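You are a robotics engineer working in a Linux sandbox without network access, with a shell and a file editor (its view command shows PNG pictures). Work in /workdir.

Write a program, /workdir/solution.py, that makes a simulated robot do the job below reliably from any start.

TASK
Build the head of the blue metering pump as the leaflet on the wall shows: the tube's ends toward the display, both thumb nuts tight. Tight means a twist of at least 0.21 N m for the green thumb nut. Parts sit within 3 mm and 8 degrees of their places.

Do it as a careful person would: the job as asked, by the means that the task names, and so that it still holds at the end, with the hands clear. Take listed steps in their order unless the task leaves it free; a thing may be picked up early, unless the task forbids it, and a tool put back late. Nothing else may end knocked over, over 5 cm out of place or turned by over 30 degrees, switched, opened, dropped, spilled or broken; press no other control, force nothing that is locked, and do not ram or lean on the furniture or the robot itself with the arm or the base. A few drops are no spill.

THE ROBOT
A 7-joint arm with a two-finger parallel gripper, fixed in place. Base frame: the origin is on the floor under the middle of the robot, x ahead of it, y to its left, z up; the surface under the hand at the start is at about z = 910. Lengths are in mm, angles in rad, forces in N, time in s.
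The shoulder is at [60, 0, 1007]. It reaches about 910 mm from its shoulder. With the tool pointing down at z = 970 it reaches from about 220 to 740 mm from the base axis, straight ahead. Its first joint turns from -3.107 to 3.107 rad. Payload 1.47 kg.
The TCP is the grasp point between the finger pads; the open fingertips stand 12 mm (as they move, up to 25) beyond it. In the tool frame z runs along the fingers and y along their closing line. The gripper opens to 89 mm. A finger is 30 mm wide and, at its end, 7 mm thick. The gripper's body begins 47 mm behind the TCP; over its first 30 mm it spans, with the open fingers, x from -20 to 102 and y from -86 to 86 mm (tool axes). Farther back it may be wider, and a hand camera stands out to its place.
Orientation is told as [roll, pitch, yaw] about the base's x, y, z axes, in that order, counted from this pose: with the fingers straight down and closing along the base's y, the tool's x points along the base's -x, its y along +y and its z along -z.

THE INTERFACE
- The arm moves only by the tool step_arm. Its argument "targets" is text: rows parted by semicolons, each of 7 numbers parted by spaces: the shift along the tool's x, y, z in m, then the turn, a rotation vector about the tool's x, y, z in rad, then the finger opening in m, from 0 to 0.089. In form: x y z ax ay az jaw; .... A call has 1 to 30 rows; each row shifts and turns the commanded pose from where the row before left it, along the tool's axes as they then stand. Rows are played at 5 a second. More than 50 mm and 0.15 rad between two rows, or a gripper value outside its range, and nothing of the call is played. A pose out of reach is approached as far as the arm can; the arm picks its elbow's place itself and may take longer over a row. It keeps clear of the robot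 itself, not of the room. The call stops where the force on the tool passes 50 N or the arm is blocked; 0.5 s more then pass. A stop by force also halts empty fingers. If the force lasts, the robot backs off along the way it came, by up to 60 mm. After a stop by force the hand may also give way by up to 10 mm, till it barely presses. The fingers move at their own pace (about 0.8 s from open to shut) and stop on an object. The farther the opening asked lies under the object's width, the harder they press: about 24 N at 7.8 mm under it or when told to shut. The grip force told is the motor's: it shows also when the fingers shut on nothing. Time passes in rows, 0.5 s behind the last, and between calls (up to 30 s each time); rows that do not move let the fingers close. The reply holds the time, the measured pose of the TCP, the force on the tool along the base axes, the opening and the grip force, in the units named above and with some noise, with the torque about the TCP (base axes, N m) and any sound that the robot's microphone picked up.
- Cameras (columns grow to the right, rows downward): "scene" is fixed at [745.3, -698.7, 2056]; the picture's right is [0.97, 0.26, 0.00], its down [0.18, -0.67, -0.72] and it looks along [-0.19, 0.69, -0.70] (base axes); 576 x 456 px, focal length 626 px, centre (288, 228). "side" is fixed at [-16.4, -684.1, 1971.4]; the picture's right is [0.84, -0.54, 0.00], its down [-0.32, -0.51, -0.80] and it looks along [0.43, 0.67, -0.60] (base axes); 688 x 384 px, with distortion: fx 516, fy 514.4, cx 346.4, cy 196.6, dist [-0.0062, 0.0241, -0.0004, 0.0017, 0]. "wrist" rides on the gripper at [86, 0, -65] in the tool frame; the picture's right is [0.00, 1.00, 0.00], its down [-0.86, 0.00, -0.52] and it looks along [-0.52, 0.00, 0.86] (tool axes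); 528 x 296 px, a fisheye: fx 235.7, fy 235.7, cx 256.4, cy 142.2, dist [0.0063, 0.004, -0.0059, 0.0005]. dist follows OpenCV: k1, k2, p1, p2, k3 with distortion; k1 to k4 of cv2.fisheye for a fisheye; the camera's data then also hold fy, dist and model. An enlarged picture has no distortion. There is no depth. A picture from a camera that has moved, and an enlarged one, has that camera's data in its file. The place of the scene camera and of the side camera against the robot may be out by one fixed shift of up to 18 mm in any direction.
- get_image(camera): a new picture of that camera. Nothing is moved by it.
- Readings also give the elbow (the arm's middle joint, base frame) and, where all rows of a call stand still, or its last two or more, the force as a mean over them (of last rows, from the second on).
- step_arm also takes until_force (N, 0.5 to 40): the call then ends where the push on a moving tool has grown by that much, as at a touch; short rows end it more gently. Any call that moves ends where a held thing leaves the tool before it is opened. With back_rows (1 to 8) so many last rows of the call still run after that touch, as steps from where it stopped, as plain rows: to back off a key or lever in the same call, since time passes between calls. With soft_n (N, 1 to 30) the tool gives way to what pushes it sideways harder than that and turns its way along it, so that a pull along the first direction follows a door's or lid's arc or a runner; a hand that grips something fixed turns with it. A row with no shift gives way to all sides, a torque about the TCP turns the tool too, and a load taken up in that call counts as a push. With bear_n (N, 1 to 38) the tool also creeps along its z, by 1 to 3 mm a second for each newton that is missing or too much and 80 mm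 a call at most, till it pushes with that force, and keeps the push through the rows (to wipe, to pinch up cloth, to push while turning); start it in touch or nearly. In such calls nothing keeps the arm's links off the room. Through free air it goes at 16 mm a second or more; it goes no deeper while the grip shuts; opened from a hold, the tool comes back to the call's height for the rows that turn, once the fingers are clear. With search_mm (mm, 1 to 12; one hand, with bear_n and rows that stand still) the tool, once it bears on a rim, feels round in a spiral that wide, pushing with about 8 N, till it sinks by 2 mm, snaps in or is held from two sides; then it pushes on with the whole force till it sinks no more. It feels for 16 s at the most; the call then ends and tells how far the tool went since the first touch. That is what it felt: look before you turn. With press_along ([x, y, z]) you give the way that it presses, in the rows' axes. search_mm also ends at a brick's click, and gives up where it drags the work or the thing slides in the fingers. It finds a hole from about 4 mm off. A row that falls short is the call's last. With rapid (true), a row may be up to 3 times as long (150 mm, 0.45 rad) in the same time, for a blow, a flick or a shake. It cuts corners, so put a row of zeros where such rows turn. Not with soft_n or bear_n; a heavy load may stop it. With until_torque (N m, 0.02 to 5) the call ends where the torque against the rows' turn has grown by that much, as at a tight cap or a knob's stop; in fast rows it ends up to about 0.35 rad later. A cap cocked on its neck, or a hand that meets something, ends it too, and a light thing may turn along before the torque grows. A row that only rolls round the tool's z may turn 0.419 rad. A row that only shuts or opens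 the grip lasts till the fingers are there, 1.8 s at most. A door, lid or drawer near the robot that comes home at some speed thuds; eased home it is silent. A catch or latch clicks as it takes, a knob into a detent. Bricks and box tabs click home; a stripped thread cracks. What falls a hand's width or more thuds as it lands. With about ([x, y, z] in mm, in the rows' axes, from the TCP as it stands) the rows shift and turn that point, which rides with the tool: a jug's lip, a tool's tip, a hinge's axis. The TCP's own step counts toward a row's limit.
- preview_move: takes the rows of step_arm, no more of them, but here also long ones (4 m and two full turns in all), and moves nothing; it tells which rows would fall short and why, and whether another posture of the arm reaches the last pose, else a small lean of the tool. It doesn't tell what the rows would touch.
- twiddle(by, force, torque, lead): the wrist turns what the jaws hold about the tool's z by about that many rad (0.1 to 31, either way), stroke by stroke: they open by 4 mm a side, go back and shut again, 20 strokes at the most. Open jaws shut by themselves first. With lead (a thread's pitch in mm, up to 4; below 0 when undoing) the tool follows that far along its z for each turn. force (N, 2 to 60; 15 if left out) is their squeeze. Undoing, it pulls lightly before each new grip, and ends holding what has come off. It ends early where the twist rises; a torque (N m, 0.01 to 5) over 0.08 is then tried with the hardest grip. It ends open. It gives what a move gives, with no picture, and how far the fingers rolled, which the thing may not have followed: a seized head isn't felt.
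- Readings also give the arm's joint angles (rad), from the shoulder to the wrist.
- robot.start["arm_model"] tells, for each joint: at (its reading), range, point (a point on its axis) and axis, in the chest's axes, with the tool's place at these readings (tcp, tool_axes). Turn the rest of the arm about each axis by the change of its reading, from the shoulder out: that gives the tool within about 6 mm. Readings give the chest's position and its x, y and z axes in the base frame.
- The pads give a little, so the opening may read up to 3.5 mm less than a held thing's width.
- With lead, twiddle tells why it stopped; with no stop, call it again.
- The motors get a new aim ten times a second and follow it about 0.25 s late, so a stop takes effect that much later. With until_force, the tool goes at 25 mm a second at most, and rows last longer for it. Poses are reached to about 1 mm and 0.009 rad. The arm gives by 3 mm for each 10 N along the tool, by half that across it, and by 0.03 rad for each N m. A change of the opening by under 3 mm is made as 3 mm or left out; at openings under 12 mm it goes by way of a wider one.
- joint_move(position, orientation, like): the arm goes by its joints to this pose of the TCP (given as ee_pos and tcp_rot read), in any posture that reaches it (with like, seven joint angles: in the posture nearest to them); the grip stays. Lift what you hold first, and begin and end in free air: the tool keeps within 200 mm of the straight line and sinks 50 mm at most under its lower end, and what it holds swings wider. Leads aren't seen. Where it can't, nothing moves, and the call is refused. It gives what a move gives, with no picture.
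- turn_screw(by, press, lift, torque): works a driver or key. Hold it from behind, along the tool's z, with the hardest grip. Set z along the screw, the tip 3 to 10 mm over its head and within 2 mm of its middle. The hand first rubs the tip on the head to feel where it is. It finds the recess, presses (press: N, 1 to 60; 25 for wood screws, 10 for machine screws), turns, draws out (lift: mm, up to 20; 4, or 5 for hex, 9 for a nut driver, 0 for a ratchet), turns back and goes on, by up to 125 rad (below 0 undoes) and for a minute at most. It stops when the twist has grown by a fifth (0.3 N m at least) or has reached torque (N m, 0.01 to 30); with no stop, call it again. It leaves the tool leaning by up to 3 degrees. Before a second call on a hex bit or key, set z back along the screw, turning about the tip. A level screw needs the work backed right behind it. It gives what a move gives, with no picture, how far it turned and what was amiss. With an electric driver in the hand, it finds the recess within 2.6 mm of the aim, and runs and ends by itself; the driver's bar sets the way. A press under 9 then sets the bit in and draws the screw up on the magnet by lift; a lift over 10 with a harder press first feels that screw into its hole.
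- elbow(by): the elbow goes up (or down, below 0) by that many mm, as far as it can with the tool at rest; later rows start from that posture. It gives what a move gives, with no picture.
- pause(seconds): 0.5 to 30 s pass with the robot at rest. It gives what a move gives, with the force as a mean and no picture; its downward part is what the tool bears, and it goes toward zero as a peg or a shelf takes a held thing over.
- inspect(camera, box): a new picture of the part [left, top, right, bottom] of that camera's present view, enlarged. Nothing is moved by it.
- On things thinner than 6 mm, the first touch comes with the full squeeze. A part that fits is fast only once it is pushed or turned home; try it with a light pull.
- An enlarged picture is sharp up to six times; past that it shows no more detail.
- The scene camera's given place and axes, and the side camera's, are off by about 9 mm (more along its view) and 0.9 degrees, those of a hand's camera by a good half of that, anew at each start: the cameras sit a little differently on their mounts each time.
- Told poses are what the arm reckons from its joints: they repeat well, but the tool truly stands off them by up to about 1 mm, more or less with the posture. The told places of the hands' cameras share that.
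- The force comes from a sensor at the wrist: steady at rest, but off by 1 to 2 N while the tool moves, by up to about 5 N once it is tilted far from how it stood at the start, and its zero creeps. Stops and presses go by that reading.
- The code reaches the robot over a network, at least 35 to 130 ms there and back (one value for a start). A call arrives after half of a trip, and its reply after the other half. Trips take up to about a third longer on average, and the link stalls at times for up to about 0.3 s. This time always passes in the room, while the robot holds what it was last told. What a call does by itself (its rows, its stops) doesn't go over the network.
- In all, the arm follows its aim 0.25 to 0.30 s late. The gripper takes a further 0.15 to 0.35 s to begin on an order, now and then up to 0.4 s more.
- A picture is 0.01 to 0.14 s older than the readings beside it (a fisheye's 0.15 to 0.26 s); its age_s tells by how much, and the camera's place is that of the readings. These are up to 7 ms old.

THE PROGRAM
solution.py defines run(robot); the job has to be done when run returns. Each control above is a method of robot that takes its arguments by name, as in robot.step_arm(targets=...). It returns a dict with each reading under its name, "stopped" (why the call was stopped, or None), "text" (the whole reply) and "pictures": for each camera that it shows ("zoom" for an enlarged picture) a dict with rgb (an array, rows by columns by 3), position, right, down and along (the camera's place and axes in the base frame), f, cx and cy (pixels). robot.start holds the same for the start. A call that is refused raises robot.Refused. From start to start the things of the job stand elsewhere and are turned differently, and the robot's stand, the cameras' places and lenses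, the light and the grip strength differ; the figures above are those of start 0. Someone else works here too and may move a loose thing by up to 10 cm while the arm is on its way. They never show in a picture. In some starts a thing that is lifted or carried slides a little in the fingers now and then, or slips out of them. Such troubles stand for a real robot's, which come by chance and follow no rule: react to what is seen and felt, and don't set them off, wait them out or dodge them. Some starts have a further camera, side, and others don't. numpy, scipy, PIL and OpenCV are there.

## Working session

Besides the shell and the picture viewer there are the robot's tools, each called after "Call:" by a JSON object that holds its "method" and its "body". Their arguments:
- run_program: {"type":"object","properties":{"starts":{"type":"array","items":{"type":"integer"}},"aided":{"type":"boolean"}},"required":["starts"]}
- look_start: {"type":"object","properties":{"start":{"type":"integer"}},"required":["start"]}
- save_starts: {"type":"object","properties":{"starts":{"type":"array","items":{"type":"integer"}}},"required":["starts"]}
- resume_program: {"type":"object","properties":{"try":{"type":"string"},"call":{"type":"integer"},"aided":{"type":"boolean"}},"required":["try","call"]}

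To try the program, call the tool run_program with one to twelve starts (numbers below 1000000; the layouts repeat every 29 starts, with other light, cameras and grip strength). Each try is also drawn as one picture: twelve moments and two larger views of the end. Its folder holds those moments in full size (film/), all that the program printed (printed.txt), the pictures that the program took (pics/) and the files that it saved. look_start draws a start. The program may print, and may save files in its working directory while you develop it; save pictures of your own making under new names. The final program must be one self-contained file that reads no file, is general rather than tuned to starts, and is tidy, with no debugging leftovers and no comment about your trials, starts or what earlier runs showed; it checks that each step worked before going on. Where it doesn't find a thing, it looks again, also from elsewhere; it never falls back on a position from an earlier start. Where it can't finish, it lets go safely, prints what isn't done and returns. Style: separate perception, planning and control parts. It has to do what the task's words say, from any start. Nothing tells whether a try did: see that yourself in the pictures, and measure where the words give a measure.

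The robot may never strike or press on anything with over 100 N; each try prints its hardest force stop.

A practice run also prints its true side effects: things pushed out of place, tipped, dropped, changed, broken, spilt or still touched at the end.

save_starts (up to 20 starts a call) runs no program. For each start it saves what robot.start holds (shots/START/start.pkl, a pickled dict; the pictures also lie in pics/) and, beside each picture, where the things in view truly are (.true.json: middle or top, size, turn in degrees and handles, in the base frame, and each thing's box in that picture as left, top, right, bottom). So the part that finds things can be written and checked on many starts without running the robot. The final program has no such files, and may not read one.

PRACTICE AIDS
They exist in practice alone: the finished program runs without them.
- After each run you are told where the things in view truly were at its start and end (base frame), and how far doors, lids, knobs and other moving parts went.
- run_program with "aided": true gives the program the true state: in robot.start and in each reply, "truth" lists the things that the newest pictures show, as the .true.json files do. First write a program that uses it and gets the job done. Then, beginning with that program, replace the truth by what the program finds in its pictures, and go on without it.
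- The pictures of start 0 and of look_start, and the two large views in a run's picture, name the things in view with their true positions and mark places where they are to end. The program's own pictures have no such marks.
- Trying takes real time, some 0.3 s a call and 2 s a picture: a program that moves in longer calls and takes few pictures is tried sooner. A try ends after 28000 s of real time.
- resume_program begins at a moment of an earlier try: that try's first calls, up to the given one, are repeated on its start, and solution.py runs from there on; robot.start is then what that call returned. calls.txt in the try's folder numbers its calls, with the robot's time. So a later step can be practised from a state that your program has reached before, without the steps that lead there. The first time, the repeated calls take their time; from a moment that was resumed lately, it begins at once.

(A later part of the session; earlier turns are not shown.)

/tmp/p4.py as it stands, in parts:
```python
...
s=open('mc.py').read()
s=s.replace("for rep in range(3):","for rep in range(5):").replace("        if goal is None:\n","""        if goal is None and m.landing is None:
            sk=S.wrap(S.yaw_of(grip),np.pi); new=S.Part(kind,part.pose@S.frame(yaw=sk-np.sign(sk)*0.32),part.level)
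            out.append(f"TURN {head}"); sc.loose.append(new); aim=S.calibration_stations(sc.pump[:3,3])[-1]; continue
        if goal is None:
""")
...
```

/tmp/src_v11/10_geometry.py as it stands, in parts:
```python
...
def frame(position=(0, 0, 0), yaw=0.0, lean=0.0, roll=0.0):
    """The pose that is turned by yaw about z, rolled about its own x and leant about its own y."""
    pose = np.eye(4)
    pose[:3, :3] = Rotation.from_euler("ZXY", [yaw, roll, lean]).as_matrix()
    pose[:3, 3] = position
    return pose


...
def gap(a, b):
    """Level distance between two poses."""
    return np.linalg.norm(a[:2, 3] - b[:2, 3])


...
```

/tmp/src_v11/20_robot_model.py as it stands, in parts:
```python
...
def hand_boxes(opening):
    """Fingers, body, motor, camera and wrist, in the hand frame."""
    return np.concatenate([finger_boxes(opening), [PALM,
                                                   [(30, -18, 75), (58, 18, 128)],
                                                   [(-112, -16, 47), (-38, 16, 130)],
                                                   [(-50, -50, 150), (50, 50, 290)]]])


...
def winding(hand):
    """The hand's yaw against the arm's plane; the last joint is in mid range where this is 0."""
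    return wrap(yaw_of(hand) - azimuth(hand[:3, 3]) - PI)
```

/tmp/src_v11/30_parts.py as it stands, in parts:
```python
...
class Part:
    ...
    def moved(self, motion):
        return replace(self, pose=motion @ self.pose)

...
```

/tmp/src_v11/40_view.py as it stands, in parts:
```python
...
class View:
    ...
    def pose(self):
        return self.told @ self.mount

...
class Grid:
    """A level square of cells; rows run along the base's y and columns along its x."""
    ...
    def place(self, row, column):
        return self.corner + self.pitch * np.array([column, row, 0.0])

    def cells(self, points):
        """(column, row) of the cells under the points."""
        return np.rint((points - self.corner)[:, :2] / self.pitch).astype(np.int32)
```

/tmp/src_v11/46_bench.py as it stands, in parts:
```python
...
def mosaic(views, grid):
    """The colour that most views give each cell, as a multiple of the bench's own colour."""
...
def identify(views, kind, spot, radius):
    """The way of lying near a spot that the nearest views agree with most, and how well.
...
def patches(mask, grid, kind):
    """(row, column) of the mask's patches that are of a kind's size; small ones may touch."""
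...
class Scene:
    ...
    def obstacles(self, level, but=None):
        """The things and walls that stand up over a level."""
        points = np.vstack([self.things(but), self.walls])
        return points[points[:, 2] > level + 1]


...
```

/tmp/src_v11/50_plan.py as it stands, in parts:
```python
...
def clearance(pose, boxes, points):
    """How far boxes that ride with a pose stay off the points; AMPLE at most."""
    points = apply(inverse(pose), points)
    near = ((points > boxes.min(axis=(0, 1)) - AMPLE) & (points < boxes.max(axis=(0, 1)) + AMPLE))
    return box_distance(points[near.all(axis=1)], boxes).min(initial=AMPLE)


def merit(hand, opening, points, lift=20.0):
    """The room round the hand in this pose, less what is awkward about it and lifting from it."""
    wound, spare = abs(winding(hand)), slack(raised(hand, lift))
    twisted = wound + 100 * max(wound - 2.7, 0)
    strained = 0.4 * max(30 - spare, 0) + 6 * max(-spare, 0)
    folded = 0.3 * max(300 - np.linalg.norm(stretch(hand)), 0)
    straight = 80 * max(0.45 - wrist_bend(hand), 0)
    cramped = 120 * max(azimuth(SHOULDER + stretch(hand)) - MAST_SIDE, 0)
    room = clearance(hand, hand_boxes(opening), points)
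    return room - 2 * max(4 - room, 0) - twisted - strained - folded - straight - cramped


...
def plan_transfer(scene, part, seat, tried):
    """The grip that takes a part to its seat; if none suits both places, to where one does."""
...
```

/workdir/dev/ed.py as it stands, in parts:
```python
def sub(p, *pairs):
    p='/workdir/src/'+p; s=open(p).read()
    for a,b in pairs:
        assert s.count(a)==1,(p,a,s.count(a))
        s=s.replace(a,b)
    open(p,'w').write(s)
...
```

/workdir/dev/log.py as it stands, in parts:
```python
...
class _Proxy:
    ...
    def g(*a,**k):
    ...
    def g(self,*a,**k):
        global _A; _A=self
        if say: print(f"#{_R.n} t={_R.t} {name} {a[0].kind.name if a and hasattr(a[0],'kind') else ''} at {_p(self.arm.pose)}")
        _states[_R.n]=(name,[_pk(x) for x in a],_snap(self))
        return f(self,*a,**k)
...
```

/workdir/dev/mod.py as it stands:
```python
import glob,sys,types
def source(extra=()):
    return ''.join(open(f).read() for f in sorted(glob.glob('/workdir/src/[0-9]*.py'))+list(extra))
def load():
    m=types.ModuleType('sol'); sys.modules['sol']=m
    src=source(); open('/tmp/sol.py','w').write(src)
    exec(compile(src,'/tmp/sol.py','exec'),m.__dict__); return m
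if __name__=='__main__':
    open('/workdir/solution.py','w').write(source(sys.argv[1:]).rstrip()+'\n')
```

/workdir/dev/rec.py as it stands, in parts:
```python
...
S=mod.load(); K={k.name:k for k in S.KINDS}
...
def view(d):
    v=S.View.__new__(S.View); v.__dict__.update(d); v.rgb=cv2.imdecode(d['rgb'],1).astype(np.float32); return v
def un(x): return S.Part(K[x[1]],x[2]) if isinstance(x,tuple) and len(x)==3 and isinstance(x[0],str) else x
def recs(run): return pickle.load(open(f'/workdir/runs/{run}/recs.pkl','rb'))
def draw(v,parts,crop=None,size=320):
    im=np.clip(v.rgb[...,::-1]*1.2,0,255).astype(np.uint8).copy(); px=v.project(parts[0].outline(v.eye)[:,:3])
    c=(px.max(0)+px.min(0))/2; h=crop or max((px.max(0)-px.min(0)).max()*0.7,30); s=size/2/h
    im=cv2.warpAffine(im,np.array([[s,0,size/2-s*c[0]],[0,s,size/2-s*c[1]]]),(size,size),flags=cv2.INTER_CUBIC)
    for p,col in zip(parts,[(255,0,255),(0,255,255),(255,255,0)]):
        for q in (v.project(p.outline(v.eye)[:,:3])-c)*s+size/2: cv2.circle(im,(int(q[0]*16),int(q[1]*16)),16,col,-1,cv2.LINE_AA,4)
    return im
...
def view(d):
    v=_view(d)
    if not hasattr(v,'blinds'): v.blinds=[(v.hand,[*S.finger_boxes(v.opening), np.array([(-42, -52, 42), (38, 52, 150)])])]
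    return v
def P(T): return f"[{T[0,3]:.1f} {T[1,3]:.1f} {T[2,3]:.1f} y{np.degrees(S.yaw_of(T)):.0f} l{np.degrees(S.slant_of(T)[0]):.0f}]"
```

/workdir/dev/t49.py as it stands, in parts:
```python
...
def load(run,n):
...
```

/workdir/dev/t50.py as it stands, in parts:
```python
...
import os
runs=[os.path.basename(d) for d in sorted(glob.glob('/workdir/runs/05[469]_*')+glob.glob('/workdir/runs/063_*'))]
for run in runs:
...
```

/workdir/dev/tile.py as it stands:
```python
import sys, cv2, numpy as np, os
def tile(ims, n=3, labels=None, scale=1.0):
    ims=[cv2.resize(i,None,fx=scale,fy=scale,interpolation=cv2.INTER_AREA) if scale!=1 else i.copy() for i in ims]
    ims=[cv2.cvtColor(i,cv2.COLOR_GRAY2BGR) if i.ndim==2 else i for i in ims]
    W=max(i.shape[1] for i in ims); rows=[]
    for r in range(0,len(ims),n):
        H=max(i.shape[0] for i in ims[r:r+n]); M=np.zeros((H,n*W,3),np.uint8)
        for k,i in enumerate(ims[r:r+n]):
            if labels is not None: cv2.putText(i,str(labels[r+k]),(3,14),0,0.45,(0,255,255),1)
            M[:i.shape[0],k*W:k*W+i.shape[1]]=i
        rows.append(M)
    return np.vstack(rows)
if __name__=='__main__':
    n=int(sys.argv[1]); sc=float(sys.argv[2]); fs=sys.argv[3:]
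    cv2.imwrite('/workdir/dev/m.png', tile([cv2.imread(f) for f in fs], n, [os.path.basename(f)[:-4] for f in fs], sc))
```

```bash
cd /workdir/dev; cat mc.py; cat res.py; grep -h "plan_transfer" ../runs/06[34]_*/log.txt ../runs/059_*/log.txt | grep -o "room=[-0-9.]*" | cut -d= -f2 | sort -n | head -40 | tr '\n' ' '
```

```text
"""python3 mc.py kinds layout:stand ...  offline planning of whole jobs"""
from rec import *
from scipy.spatial import cKDTree
L=pickle.load(open('/tmp/layouts.pkl','rb'))
def build(k,pump):
    p0,loose,cl,w=L[k]; M=pump@S.inverse(p0); w=w.astype(float); w=w[S.apply(S.inverse(p0),w)[:,0]>-240]
    parts=[S.Part(K[n],M@T,pump[2,3]-68) for _,n,T in loose]
    return S.Scene(pump,[],parts,[],S.apply(M,cl.astype(float)),S.apply(M,w))
def clearings(sc):
    g=np.array([(x,y,0) for x in range(-240,281,30) for y in range(-270,271,30) if np.hypot(x,y)<280]); q=S.apply(sc.pump,g)[:,:2]
    d=np.minimum(cKDTree(np.vstack([sc.things(),sc.walls])[:,:2]).query(q)[0],g[:,0]+265)
    sc.clearings=np.column_stack([q,d])[d>40]
def job(sc,only=None,verbose=False):
    aim=S.calibration_stations(sc.pump[:3,3])[-1]; out=[]
    for step in S.STEPS:
      kind=step.kind; seat=step.moved(sc.fitted[0].pose) if kind is S.ROLLER else step
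      for rep in range(5):
        part=min([p for p in sc.loose if p.kind is kind],key=lambda p:S.gap(p.pose,sc.pump))
        if only and kind.name[:3] not in only:
            sc.loose.remove(part); sc.fitted.append(seat); aim=S.facing_out(sc.pump[:3,3]+(0,0,105)-20*S.outward(sc.pump[:3,3]),0); break
        clearings(sc)
        m=S.plan_transfer(sc,part,seat.pose,[]); grip,goal=m.hand,m.seat; hand=part.pose@grip
        room=S.clearance(hand,S.hand_boxes(kind.width+12+m.excess),sc.obstacles(part.level,part))
        hover=S.hover(hand,kind.height+30)
        _,r1=S.plan_route(sc,aim,S.winding(aim),hover,kind.width+12+m.excess,None)
        sc.loose.remove(part); held=S.Part(kind,S.inverse(grip)); l,ro=S.slant_of(hand)
        head=f"{kind.name[:3]} r{np.linalg.norm(part.middle[:2]-S.SHOULDER[:2]):.0f} x{grip[0,3]:.0f} ex{m.excess:.0f} l{l:.2f} ro{ro:.2f} w{S.winding(hand):.1f} room{room:.0f} sl{S.slack(hand):.0f} to{r1:.0f}"
        if goal is None and m.landing is None:
            sk=S.wrap(S.yaw_of(grip),np.pi); new=S.Part(kind,part.pose@S.frame(yaw=sk-np.sign(sk)*0.32),part.level)
            out.append(f"TURN {head}"); sc.loose.append(new); aim=S.calibration_stations(sc.pump[:3,3])[-1]; continue
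        if goal is None:
            route,r2=S.plan_route(sc,hand,S.winding(hand),S.hover(m.landing,25),kind.width,held)
            new=S.Part(kind,m.landing@S.inverse(grip),sc.bench); new.pose[2,3]=sc.bench
            out.append(f"STAGE {head} carry{r2:.0f} ->r{np.linalg.norm(new.middle[:2]-S.SHOULDER[:2]):.0f} free{S.clearance(new.pose,kind.boxes,sc.obstacles(sc.bench)):.0f}")
            sc.loose.append(new); aim=S.calibration_stations(sc.pump[:3,3])[-1]; continue
        seated=sc.pump@goal@grip
        top=S.raised(seated,kind.entry-goal[2,3]+14)
        route,r2=S.plan_route(sc,hand,S.winding(hand),top,kind.width,held)
        r3=S.clearance(seated,S.hand_boxes(kind.width+8),sc.obstacles(sc.pump[2,3]+kind.floor))
        aim=S.climb(seated,seated[2,3]-goal[2,3]+72)[-1]; sc.fitted.append(S.Part(kind,goal))
        bad=room<1 or r1<1 or r2<1 or r3<0 or S.slack(hand)<-1 or S.slack(top)<-2
        if bad or verbose or abs(ro)>0.01 or rep: out.append(f"{'BAD ' if bad else ''}{head} carry{r2:.0f} seat{r3:.0f} top{S.slack(top):.0f}")
        break
    return out
if __name__=='__main__':
    only=sys.argv[1].split(',') if sys.argv[1]!='all' else None
    for a in sys.argv[2:]:
        k,s=map(int,a.split(':')); t=time.time()
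        stand=L[s][0] if s<29 else S.frame((665*.7071-270*.7071,665*.7071+270*.7071,978),np.pi/4)
        print(a,' | '.join(job(build(k,stand),only,k==s and only)),f'{time.time()-t:.0f}s',flush=True)
"""python3 res.py run:call ... [extra.py]: builds solution.py for resuming those runs at those calls."""
import sys,pickle,numpy as np,mod
table={}
for arg in [a for a in sys.argv[1:] if ':' in a]:
    run,call=arg.split(':'); call=int(call)
    st=pickle.load(open(f'/workdir/runs/{run}/states.pkl','rb'))
    k=max(n for n in st if n<=call); s=st[k][2]
    t=[float(l.split()[1]) for l in open(f'/workdir/runs/{run}/calls.txt') if l.split()[0]==str(call)][0]
    table[t]=(call,[(p[1],p[2].tolist()) for p in s['fitted']])
    print(arg,t,'fitted',[p[1] for p in s['fitted']])
txt=f'''
_TABLE={table}
_init=Assembler.__init__
def _preset(self,robot):
    call,fitted=_TABLE[min(_TABLE,key=lambda t:abs(t-robot.start['time_s']))]
    robot.n=call
    _init(self,robot)
    K={{k.name:k for k in KINDS}}
    self.fitted=[Part(K[n],np.array(T)) for n,T in fitted]
    self.arm.move(*climb(self.arm.aim, BENCH_HEIGHT + 300))
Assembler.__init__=_preset
'''
open('/tmp/res_part.py','w').write(txt)
open('/workdir/solution.py','w').write(mod.source(['/tmp/res_part.py',*[a for a in sys.argv[1:] if ':' not in a],'/workdir/dev/log.py']))
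-4.4 -2.4 -2.3 0.5 0.7 1.3 2.7 2.8 2.8 3.4 3.5 3.8 4.3 6.4 6.7 6.8 6.9 7.2 7.3 7.3 7.4 7.7 8.0 8.9 9.1 9.9 10.3 10.3 10.4 10.9 11.0 11.3 12.0 12.1 12.1 12.1 12.2 12.3 12.3 12.3 
```

```bash
cd /workdir/dev; grep -n -A8 "room=-4.4" ../runs/06[34]_*/log.txt ../runs/059_*/log.txt | cut -c1-250
cat > t51.py <<'EOF'
from rec import *
import os,re
def scene(run,n):
    st=pickle.load(open(f'/workdir/runs/{run}/states.pkl','rb')); name,a,s=st[n]
    pump,loose,cl,w=s['scene']
    return S.Scene(pump,[un(p) for p in s['fitted']],[un(p) for p in loose],s['clearings'],cl.astype(float),w.astype(float)),un(a[0]),name
old=S.merit
def new(hand,opening,points,lift=20.0):
    room=S.clearance(hand,S.hand_boxes(opening),points)
    return old(hand,opening,points,lift)-10*np.clip(-room,0,3)
runs=[os.path.basename(d) for d in sorted(glob.glob('/workdir/runs/059_*')+glob.glob('/workdir/runs/06[34]_*'))]
for run in runs:
    st=pickle.load(open(f'/workdir/runs/{run}/states.pkl','rb'))
    L=open(f'/workdir/runs/{run}/log.txt').read()
    for n in st:
        if st[n][0]!='install': continue
        m=re.search(rf'#{n+1} t=\S+ elbo.*\n  #{n+1} plan_transfer.*room=(\S+)|#{n} plan_transfer.*room=(\S+)',L)
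        if not m: continue
        room=float(m.group(1) or m.group(2))
        sc,step,_=scene(run,n)
        if room>9 and step.kind.name!='cover': continue
        seat=step.moved(sc.fitted[0].pose) if step.kind is S.ROLLER else step
        parts=[p for p in sc.loose if p.kind is step.kind]
        if not parts: continue
        part=min(parts,key=lambda p:(p.toppled,S.gap(p.pose,sc.pump)))
        if part.toppled: continue
        out=[]
        for f in (old,new):
            S.merit=f; g=S.plan_transfer(sc,part,seat.pose,[]); h=part.pose@g.hand
            out.append(f"{P(h)} w{S.winding(h):.2f} room={S.clearance(h,S.hand_boxes(part.kind.width+12),sc.obstacles(part.level,part)):.1f} {'seat' if g.seat is not None else 'LAND'}")
        if out[0]!=out[1] or room<2: print(run,n,step.kind.name,room,' | '.join(out),flush=True)
EOF
time timeout 560 python3 t51.py
```

```text
../runs/064_start139/log.txt:5:  #37 plan_transfer: hand=[17.8 617.7 934.4 y172 l-0] roll=0.00 wind=-1.78 slack=72 room=-4.4 seat=[278.5 519.1 1002.4 y150 l0]
../runs/064_start139/log.txt-6-  #41 identify: rotor off=[-0.54 -0.23] at [ 17.24 617.51 924.73] tilt=0 agree=0.92
../runs/064_start139/log.txt-7-  #44 refine: rotor off=[0.17 0.18 0.14] agree=0.85
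../runs/064_start139/log.txt-8-#45 t=73.0 insert rotor at [17.0 617.1 935.1 y174 l-0]
../runs/064_start139/log.txt-9-  #48 fit: plate change=[0.07 0.31 0.16] -0.06 n=75 agree=1.00
../runs/064_start139/log.txt-10-  #49 find_in_hand: rotor change=[-0.41 -0.3   0.05] [0.01 0.28 0.06] agree=0.75
../runs/064_start139/log.txt-11-  #56 refine: rotor off=[-0.22  0.09 -0.21] agree=0.73
../runs/064_start139/log.txt-12-#56 t=92.5 install roller at [277.6 519.7 1074.8 y150 l-0]
../runs/064_start139/log.txt-13-  #56 plan_transfer: hand=[146.1 540.0 944.7 y-150 l9] roll=0.00 wind=-0.89 slack=160 room=12.4 seat=[290.5 535.9 1022.8 y165 l9]
059_start115 230 cover 0.7 [312.9 782.3 945.3 y-82 l37] w0.46 room=0.7 LAND | [312.9 782.3 945.3 y-82 l37] w0.46 room=0.7 LAND
059_start144 185 cover 0.5 [314.9 781.4 944.4 y-82 l37] w0.46 room=0.5 LAND | [314.9 781.4 944.4 y-82 l37] w0.46 room=0.5 LAND
064_start139 37 rotor -4.4 [17.8 617.7 934.4 y172 l-0] w-1.78 room=-4.7 seat | [17.8 617.7 934.4 y172 l-0] w-1.78 room=-4.7 seat
064_start139 246 roller -2.4 [262.2 431.1 943.0 y-45 l-0] w1.22 room=-2.4 seat | [256.6 425.5 943.0 y45 l-0] w2.79 room=1.2 seat
064_start139 284 roller -2.3 [262.8 430.2 941.7 y-45 l-0] w1.23 room=-2.3 seat | [257.1 424.6 941.7 y45 l-0] w2.79 room=1.4 seat
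064_start139 323 roller 1.3 [262.3 430.9 942.9 y-45 l-0] w1.22 room=-2.3 seat | [256.7 425.2 942.9 y45 l-0] w2.79 room=1.3 seat
real	4m58.502s
user	4m56.090s
sys	0m0.735s
```

```bash
cd /workdir/dev; sed -e "s/if room>9 and step.kind.name!='cover': continue/if step.kind.name=='cover': continue/" -e "s#glob.glob('/workdir/runs/059_\*')+glob.glob('/workdir/runs/06\[34\]_\*')#glob.glob('/workdir/runs/064_*')#" t51.py > t52.py; (python3 t52.py > /tmp/t52.txt 2>&1; echo done >> /tmp/t52.txt) &
cat > t53.py <<'EOF'
from rec import *
r=[r for r in recs('064_start130') if r[1]=='survey'][0]
views=[view(d) for d in r[2]]; pump=r[3]
bench=pump[2,3]-68
grid=S.Grid((*pump[:2,3],bench+18),440,2.0)
col=S.mosaic(views,grid); light=col.mean(2)
kind=S.ROLLER
mask=kind.shows(light,*np.moveaxis(col/light[...,None],2,0))
for cell in S.patches(mask,grid,kind):
    spot=S.frame((*grid.place(*cell)[:2],bench))
    p,a=S.identify(views,kind,spot,4+0.35*kind.radius)
    if np.linalg.norm(spot[:2,3]-(360,-30))<200: print(spot[:3,3],p.middle,np.degrees(p.tilt),a)
c=grid.cells(np.array([[329.,-25,0]]))[0]
im=np.clip(col[...,::-1]*110,0,255).astype(np.uint8); m=np.dstack([mask*255]*3).astype(np.uint8)
crop=lambda a:cv2.resize(a[c[1]-50:c[1]+50,c[0]-50:c[0]+50],(400,400),interpolation=cv2.INTER_NEAREST)
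part=S.Part(kind,S.frame((329,-25,bench)))
row=[draw(v,[part],crop=30,size=200) for v in views[:8]]
cv2.imwrite('m.png',np.vstack([np.hstack([crop(im),crop(m)]),np.hstack(row[:4]),np.hstack(row[4:])]))
EOF
python3 t53.py
```

```text
[ 329.2  -180.62  909.54] [ 327.83 -172.6   918.54] 0.00022272694712024353 0.20512820512820515
[367.2  -72.62 909.54] [368.15 -72.34 918.52] 0.0007377468896446008 0.8414918414918415
[333.2   33.38 909.54] [334.06  33.2  918.55] 0.00040465988793427074 0.9273504273504273
```

View /workdir/dev/m.png

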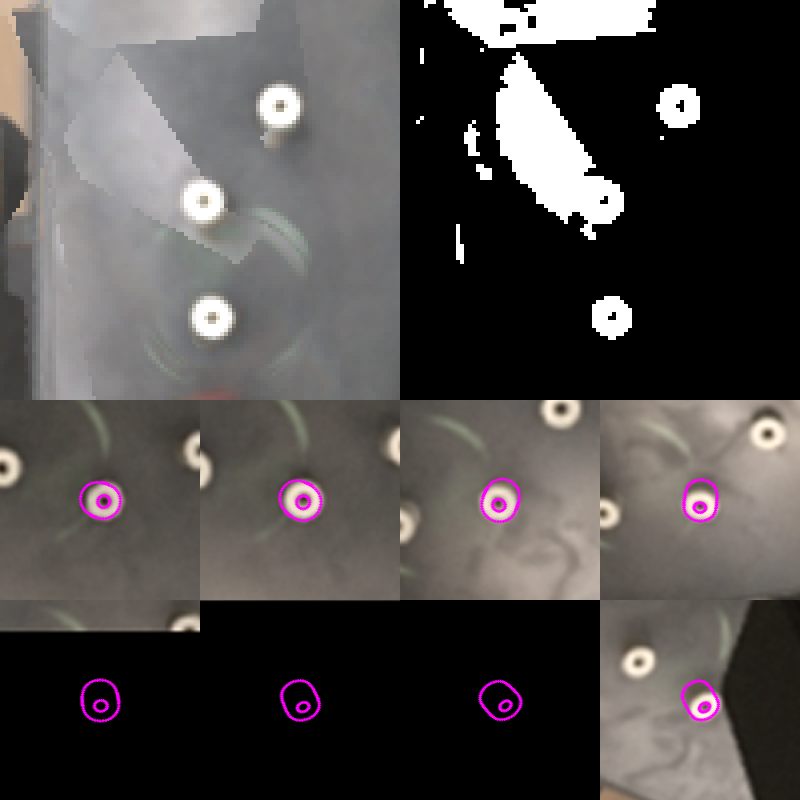

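```bash
cd /workdir/dev; cat > t54.py <<'EOF'
from rec import *
import os
from scipy import ndimage
runs=[os.path.basename(d) for d in sorted(glob.glob('/workdir/runs/05[469]_*')+glob.glob('/workdir/runs/06[34]_*'))]
kind=S.ROLLER; tot=[0,0]
for run in runs:
    try: R=[r for r in recs(run) if r[1]=='survey']
    except Exception: continue
    for r in R:
        if sum(p[1]=='roller' for p in r[4])==4: continue
        views=[view(d) for d in r[2]]; pump=r[3]; bench=pump[2,3]-68
        grid=S.Grid((*pump[:2,3],bench+18),440,2.0)
        col=S.mosaic(views,grid); light=col.mean(2)
        m0=kind.shows(light,*np.moveaxis(col/light[...,None],2,0))
        m1=m0&(light>1.2*ndimage.grey_opening(light,size=15))
        a,b=S.patches(m0,grid,kind),S.patches(m1,grid,kind); tot[0]+=len(a); tot[1]+=len(b)
        out=[]
        for tag,x,y in (('lost',a,b),('new',b,a)):
            for c in x:
                if len(y)==0 or np.linalg.norm(y-c,axis=1).min()>3:
                    p,ag=S.identify(views,kind,S.frame((*grid.place(*c)[:2],bench)),4+0.35*kind.radius)
                    if ag>0.55: out.append(f"{tag} {p.middle} t{np.degrees(p.tilt):.0f} {ag:.2f}")
        print(run,r[0],len(a),len(b),*out,flush=True)
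print(tot)
EOF
timeout 570 python3 t54.py > /tmp/t54.txt; grep -E "lost|new" /tmp/t54.txt; wc -l /tmp/t54.txt; tail -2 /tmp/t54.txt; cat /tmp/t52.txt
```

```text
054_start0 38 8 15 new [900.03 135.21 918.93] t90 0.59 new [709.16 349.21 918.95] t90 0.65 new [701.45 382.58 918.93] t90 0.67
054_start1 37 11 21 new [367.8  695.86 918.65] t90 0.65 new [475.71 873.51 918.64] t90 0.58
054_start1 120 11 17 new [367.55 695.76 919.02] t90 0.70 new [487.   862.91 919.03] t90 0.66
054_start1 179 9 17 new [368.3  696.6  918.36] t90 0.69 new [489.05 862.85 918.38] t90 0.64
054_start15 37 5 18 new [444.72 640.75 918.3 ] t90 0.57 new [340.31 691.08 918.28] t90 0.59 new [367.82 766.13 918.28] t90 0.67 new [487.94 931.25 918.29] t90 0.56
054_start15 133 5 16 new [367.3  766.37 918.71] t90 0.69 new [321.8  814.1  918.75] t90 0.56 new [484.97 936.13 918.75] t90 0.58
054_start17 37 12 12 lost [ 65.94 804.37 919.74] t90 0.58 new [261.46 801.03 919.73] t90 0.71
054_start18 37 8 18 new [402.45 673.52 918.52] t90 0.55 new [438.55 766.98 918.5 ] t90 0.65 new [410.18 798.64 918.5 ] t90 0.55 new [557.64 935.05 918.52] t90 0.60
054_start2 37 10 17 lost [684.36 791.17 919.5 ] t90 0.64 new [260.99 801.73 919.47] t90 0.59
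054_start24 39 8 14 new [259.54 872.18 919.53] t90 0.67
054_start24 78 7 11 new [261.17 872.18 919.95] t90 0.65
054_start28 38 7 10 new [365.69 838.18 919.6 ] t90 0.62
054_start3 38 12 12 new [704.33 433.89 918.97] t90 0.61
054_start4 38 13 13 new [652.42 381.94 918.34] t90 0.63 new [856.72 415.63 918.36] t90 0.61 new [580.43 474.46 918.35] t90 0.67
054_start4 83 32 32 new [652.98 381.36 918.46] t90 0.69 new [856.56 418.63 918.44] t90 0.57 new [856.64 418.87 918.43] t90 0.61 new [545.52 468.07 918.46] t90 0.62 new [580.7  474.06 918.47] t90 0.59
054_start5 38 9 15 new [710.84 398.37 919.01] t90 0.67 new [701.36 431.47 918.98] t90 0.70 new [905.13 470.96 919.  ] t90 0.59 new [637.43 502.22 919.  ] t90 0.66 new [598.68 506.8  919.02] t90 0.64
054_start5 140 4 11 new [708.47 398.86 919.09] t90 0.57 new [701.43 431.96 919.1 ] t90 0.69 new [637.35 502.19 919.08] t90 0.67 new [599.55 506.39 919.1 ] t90 0.68
054_start6 39 8 15 new [701.91 331.16 919.08] t90 0.65 new [703.88 372.53 919.07] t90 0.56 new [904.42 379.06 919.08] t90 0.57
056_start100 37 7 8 new [651.56 381.59 919.21] t90 0.64
056_start101 38 6 11 new [702.35 281.49 918.7 ] t90 0.66
056_start101 114 6 16 new [702.22 281.86 918.97] t90 0.68 new [905.95 322.74 919.  ] t90 0.59 new [906.12 322.64 918.97] t90 0.59 new [905.96 322.73 919.  ] t90 0.64
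056_start103 37 10 17 new [368.04 694.   919.03] t90 0.69 new [197.22 706.98 919.02] t90 0.57 new [224.05 728.4  918.99] t90 0.55 new [487.74 861.81 919.07] t90 0.65
056_start106 38 11 10 new [700.04 229.55 917.23] t90 0.68 new [901.99 268.26 917.21] t90 0.64 new [701.4  273.28 917.22] t90 0.56 new [604.36 342.86 917.2 ] t90 0.57
056_start82 37 11 11 new [261.04 873.04 919.38] t90 0.72
056_start86 38 11 11 lost [798.95 815.86 919.36] t90 0.62 lost [792.32 851.93 919.29] t90 0.57 new [367.2  836.02 919.29] t90 0.66
056_start94 38 6 10 new [701.19 432.14 919.05] t90 0.67 new [611.02 501.78 919.05] t90 0.60
056_start95 39 6 12 new [701.73 331.84 919.3 ] t90 0.65 new [622.31 414.61 919.33] t90 0.57
056_start96 38 5 11 new [701.45 283.2  919.24] t90 0.60 new [904.89 322.5  919.22] t90 0.63
056_start97 37 7 15 new [653.91 304.59 918.84] t90 0.57 new [651.92 329.98 918.81] t90 0.64 new [855.32 370.08 918.79] t90 0.63
056_start98 39 7 15 new [700.14 379.36 919.1 ] t90 0.73 new [904.93 412.38 919.11] t90 0.75 new [904.96 412.36 919.11] t90 0.74 new [634.88 494.25 919.08] t90 0.62
056_start98 118 11 13 lost [257.58 232.38 919.77] t90 0.55 new [711.19 346.01 919.77] t90 0.64 new [701.72 379.28 919.79] t90 0.70 new [906.19 416.33 919.76] t90 0.64 new [705.07 422.38 919.76] t90 0.63 new [598.61 496.64 919.81] t90 0.61 new [635.08 492.96 919.77] t90 0.56
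056_start99 38 11 11 new [702.45 281.23 919.06] t90 0.67 new [905.64 317.93 919.08] t90 0.56 new [703.9  326.09 919.1 ] t90 0.56 new [906.08 318.42 919.09] t90 0.56
059_start107 38 12 12 new [701.55 379.85 918.27] t90 0.67
059_start108 37 10 13 new [556.79 289.72 918.96] t90 0.63 new [650.42 332.37 918.95] t90 0.66
059_start108 76 9 13 new [651.11 332.38 919.54] t90 0.62
059_start109 37 10 13 new [ 868.96 -482.75  918.71] t90 0.58 new [ 695.37 -368.59  918.7 ] t90 0.62
059_start110 37 7 10 new [296.22 765.22 918.92] t90 0.60
059_start111 37 9 14 lost [676.5  872.06 919.72] t90 0.59 new [261.17 872.41 919.74] t90 0.63
059_start111 147 8 15 lost [688.32 854.75 919.62] t90 0.58 new [291.28 855.47 919.08] t0 0.58 new [260.93 872.52 919.61] t90 0.68 new [215.32 919.59 919.64] t90 0.59
059_start112 37 4 13 new [652.19 232.13 919.  ] t90 0.63 new [855.02 268.41 919.05] t90 0.61 new [854.98 268.47 919.05] t90 0.61 new [655.53 273.92 919.02] t90 0.56
059_start112 112 9 16 new [517.65 137.4  918.66] t90 0.65 new [855.19 272.38 918.63] t90 0.61
059_start113 37 12 24 new [368.06 695.22 919.24] t90 0.63 new [491.06 858.85 919.24] t90 0.56
059_start114 37 13 17 new [297.   766.3  918.78] t90 0.68 new [252.43 811.76 918.78] t90 0.62 new [405.35 945.48 918.79] t90 0.62
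059_start115 37 12 14 new [364.63 838.63 918.74] t90 0.64
059_start115 93 13 14 new [364.84 840.41 918.99] t90 0.62
059_start134 38 12 21 new [402.16 673.92 920.66] t90 0.64 new [334.2  766.43 920.65] t90 0.59 new [437.96 768.14 920.64] t90 0.70 new [392.06 813.71 920.67] t90 0.57 new [559.94 935.47 920.67] t90 0.67
059_start140 37 6 14 new [125.37 850.08 919.08] t90 0.69 new [260.18 873.01 919.05] t90 0.71 new [229.54 903.82 919.07] t90 0.59 new [213.86 916.37 919.05] t90 0.57
059_start144 37 12 18 new [366.48 837.7  919.25] t90 0.61
063_start116 37 12 17 lost [264.69  85.81 919.37] t90 0.56 new [702.36 381.07 919.38] t90 0.69 new [906.78 419.2  919.36] t90 0.57 new [906.77 419.23 919.35] t90 0.57 new [906.75 419.23 919.36] t90 0.56 new [906.74 419.27 919.37] t90 0.57
063_start116 142 6 10 new [702.86 382.06 919.83] t90 0.67 new [907.31 419.22 919.89] t90 0.57 new [907.36 419.32 919.85] t90 0.57
063_start116 178 9 17 lost [566.5  221.44 917.91] t90 0.57 new [910.29 416.84 917.94] t90 0.57 new [910.2  416.6  917.94] t90 0.57 new [910.18 416.62 917.93] t90 0.57 new [910.21 416.63 917.93] t90 0.57 new [910.23 416.69 917.93] t90 0.57 new [910.18 416.56 917.94] t90 0.57 new [704.79 427.42 917.91] t90 0.56 new [909.95 417.81 917.93] t90 0.56
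063_start117 38 16 19 lost [398.84  38.89 917.98] t90 0.56 new [366.4  694.87 918.  ] t90 0.68
063_start117 77 13 19 new [294.89 487.64 918.28] t90 0.61 new [367.76 695.38 918.27] t90 0.70 new [233.83 714.71 918.27] t90 0.59 new [338.11 727.07 918.27] t90 0.58 new [489.17 861.39 918.28] t90 0.76
063_start117 173 14 23 new [388.85 481.92 918.63] t90 0.61 new [311.57 503.9  918.6 ] t90 0.59 new [368.76 695.3  918.62] t90 0.68 new [233.41 714.85 918.6 ] t90 0.59 new [265.53 729.68 918.62] t90 0.65 new [492.1  857.33 918.58] t90 0.57 new [485.39 865.54 918.64] t90 0.65
063_start118 37 8 13 new [260.33 802.89 919.37] t90 0.66
063_start119 38 9 13 lost [269.78 270.65 919.18] t90 0.57 new [708.53 398.87 919.18] t90 0.56 new [700.91 431.59 919.19] t90 0.62 new [904.69 468.21 919.18] t90 0.69 new [621.09 512.06 919.19] t90 0.62
063_start119 102 19 13 new [701.63 432.92 919.26] t90 0.69 new [903.89 466.7  919.27] t90 0.63
063_start119 184 10 13 new [567.11 280.26 919.  ] t90 0.55 new [702.   432.4  919.02] t90 0.63
063_start119 231 54 16 new [536.49 270.23 918.62] t0 0.57 new [702.5  431.79 919.16] t90 0.63 new [620.62 512.35 919.15] t90 0.61 new [587.84 514.97 919.16] t90 0.57
063_start119 295 6 10 new [701.36 431.88 919.25] t90 0.65 new [620.04 511.45 919.27] t90 0.61
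063_start119 341 10 15 new [534.62 272.11 919.03] t90 0.67 new [701.2  432.01 919.03] t90 0.65
063_start120 37 13 11 new [652.26 380.53 919.68] t90 0.68 new [579.3  473.59 919.67] t90 0.67
063_start121 40 12 15 new [702.03 431.69 919.66] t90 0.68 new [637.83 502.81 919.64] t90 0.63 new [599.64 506.94 919.66] t90 0.61
063_start122 37 11 17 new [893.36 130.53 919.32] t90 0.56 new [701.89 332.7  919.31] t90 0.68 new [704.91 374.68 919.33] t90 0.55 new [903.08 378.06 919.33] t90 0.55
063_start123 38 6 13 new [701.64 433.2  919.7 ] t90 0.71 new [905.01 469.02 919.7 ] t90 0.55 new [703.47 476.52 919.71] t90 0.61 new [574.39 493.9  919.7 ] t90 0.65 new [609.79 502.53 919.71] t90 0.58
063_start124 37 6 12 new [701.3  329.4  918.82] t90 0.65 new [698.97 375.8  918.81] t90 0.56 new [903.96 367.65 918.81] t90 0.62
063_start124 128 3 9 new [701.12 330.48 918.82] t90 0.66
063_start125 39 4 13 new [701.32 281.34 918.4 ] t90 0.70 new [905.07 314.97 918.42] t90 0.59
063_start125 95 6 16 new [702.51 281.5  918.54] t90 0.63 new [904.91 318.69 918.55] t90 0.64
063_start125 139 5 15 new [701.87 280.66 918.51] t90 0.69 new [904.96 317.2  918.51] t90 0.69 new [904.94 317.19 918.51] t90 0.70 new [904.98 317.19 918.51] t90 0.69 new [904.93 317.18 918.52] t90 0.69
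063_start125 237 2 9 new [701.5  281.19 918.43] t90 0.61 new [904.26 323.59 918.41] t90 0.62
063_start125 287 5 16 new [532.37 121.87 918.09] t0 0.58 new [701.24 281.09 918.65] t90 0.65 new [904.16 317.27 918.66] t90 0.60
063_start126 37 12 20 lost [ 16.9   60.95 919.14] t90 0.58 new [878.12 106.78 919.14] t90 0.56 new [545.73 328.5  919.12] t90 0.56 new [545.73 328.49 919.12] t90 0.56 new [651.3  332.42 919.13] t90 0.71 new [855.14 365.35 919.09] t90 0.68 new [855.14 365.31 919.09] t90 0.65 new [855.15 365.3  919.09] t90 0.67 new [855.11 365.26 919.1 ] t90 0.66 new [653.5  374.95 919.12] t90 0.55
063_start127 38 10 12 new [701.16 380.66 918.89] t90 0.67 new [701.58 425.59 918.88] t90 0.57
063_start127 77 10 14 new [702.13 381.7  919.12] t90 0.62 new [905.76 417.89 919.1 ] t90 0.61
063_start127 130 9 11 new [701.3  381.03 918.14] t90 0.65
76 /tmp/t54.txt
063_start127 77 10 14 new [702.13 381.7  919.12] t90 0.62 new [905.76 417.89 919.1 ] t90 0.61
063_start127 130 9 11 new [701.3  381.03 918.14] t90 0.65
064_start139 37 rotor -4.4 [17.8 617.7 934.4 y172 l-0] w-1.78 room=-4.7 seat | [17.8 617.7 934.4 y172 l-0] w-1.78 room=-4.7 seat
064_start139 246 roller -2.4 [262.2 431.1 943.0 y-45 l-0] w1.22 room=-2.4 seat | [256.6 425.5 943.0 y45 l-0] w2.79 room=1.2 seat
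064_start139 284 roller -2.3 [262.8 430.2 941.7 y-45 l-0] w1.23 room=-2.3 seat | [257.1 424.6 941.7 y45 l-0] w2.79 room=1.4 seat
064_start139 323 roller 1.3 [262.3 430.9 942.9 y-45 l-0] w1.22 room=-2.3 seat | [256.7 425.2 942.9 y45 l-0] w2.79 room=1.3 seat
done
```

```bash
cd /workdir/dev; cat > /tmp/p.py <<'EOF'
from ed import *
sub('50_plan.py',
("""    return room - 2 * max(4 - room, 0) - twisted - strained - folded - straight - cramped
""","""    tight = 2 * max(4 - room, 0) + 10 * np.clip(-room, 0, 3)
    return room - tight - twisted - strained - folded - straight - cramped
"""))
EOF
PYTHONPATH=. python3 /tmp/p.py; python3 mod.py; cp -r ../src /tmp/src_v12; cd ..; awk 'length>100{print FILENAME": "FNR}' solution.py; python3 -m pyflakes solution.py 2>&1 | head; python3 - <<'EOF'
import ast,re
src=open('/workdir/solution.py').read()
t=ast.parse(src)
names=set()
for n in ast.walk(t):
    if isinstance(n,(ast.FunctionDef,ast.ClassDef)): names.add(n.name)
for n in t.body:
    if isinstance(n,ast.Assign):
        for x in ast.walk(n.targets[0]):
            if isinstance(x,ast.Name): names.add(x.id)
print([n for n in names if len(re.findall(r'\b'+n+r'\b',src))<2])
print(re.findall(r'.*(?:open\(|pickle|truth|start \d|trial run|debug).*',src))
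EOF
wc solution.py; grep -n "print(" solution.py
```

```text
python3.13: No module named pyflakes
['__post_init__']
[]
 1777 10258 82744 solution.py
1520:                print(f"{step.kind.name}: {setback}")
1528:            print(f"Could not leave in good order: {setback}")
1531:        print(f"Not done: {', '.join(undone)}." if undone else "The pump head is built.")
```

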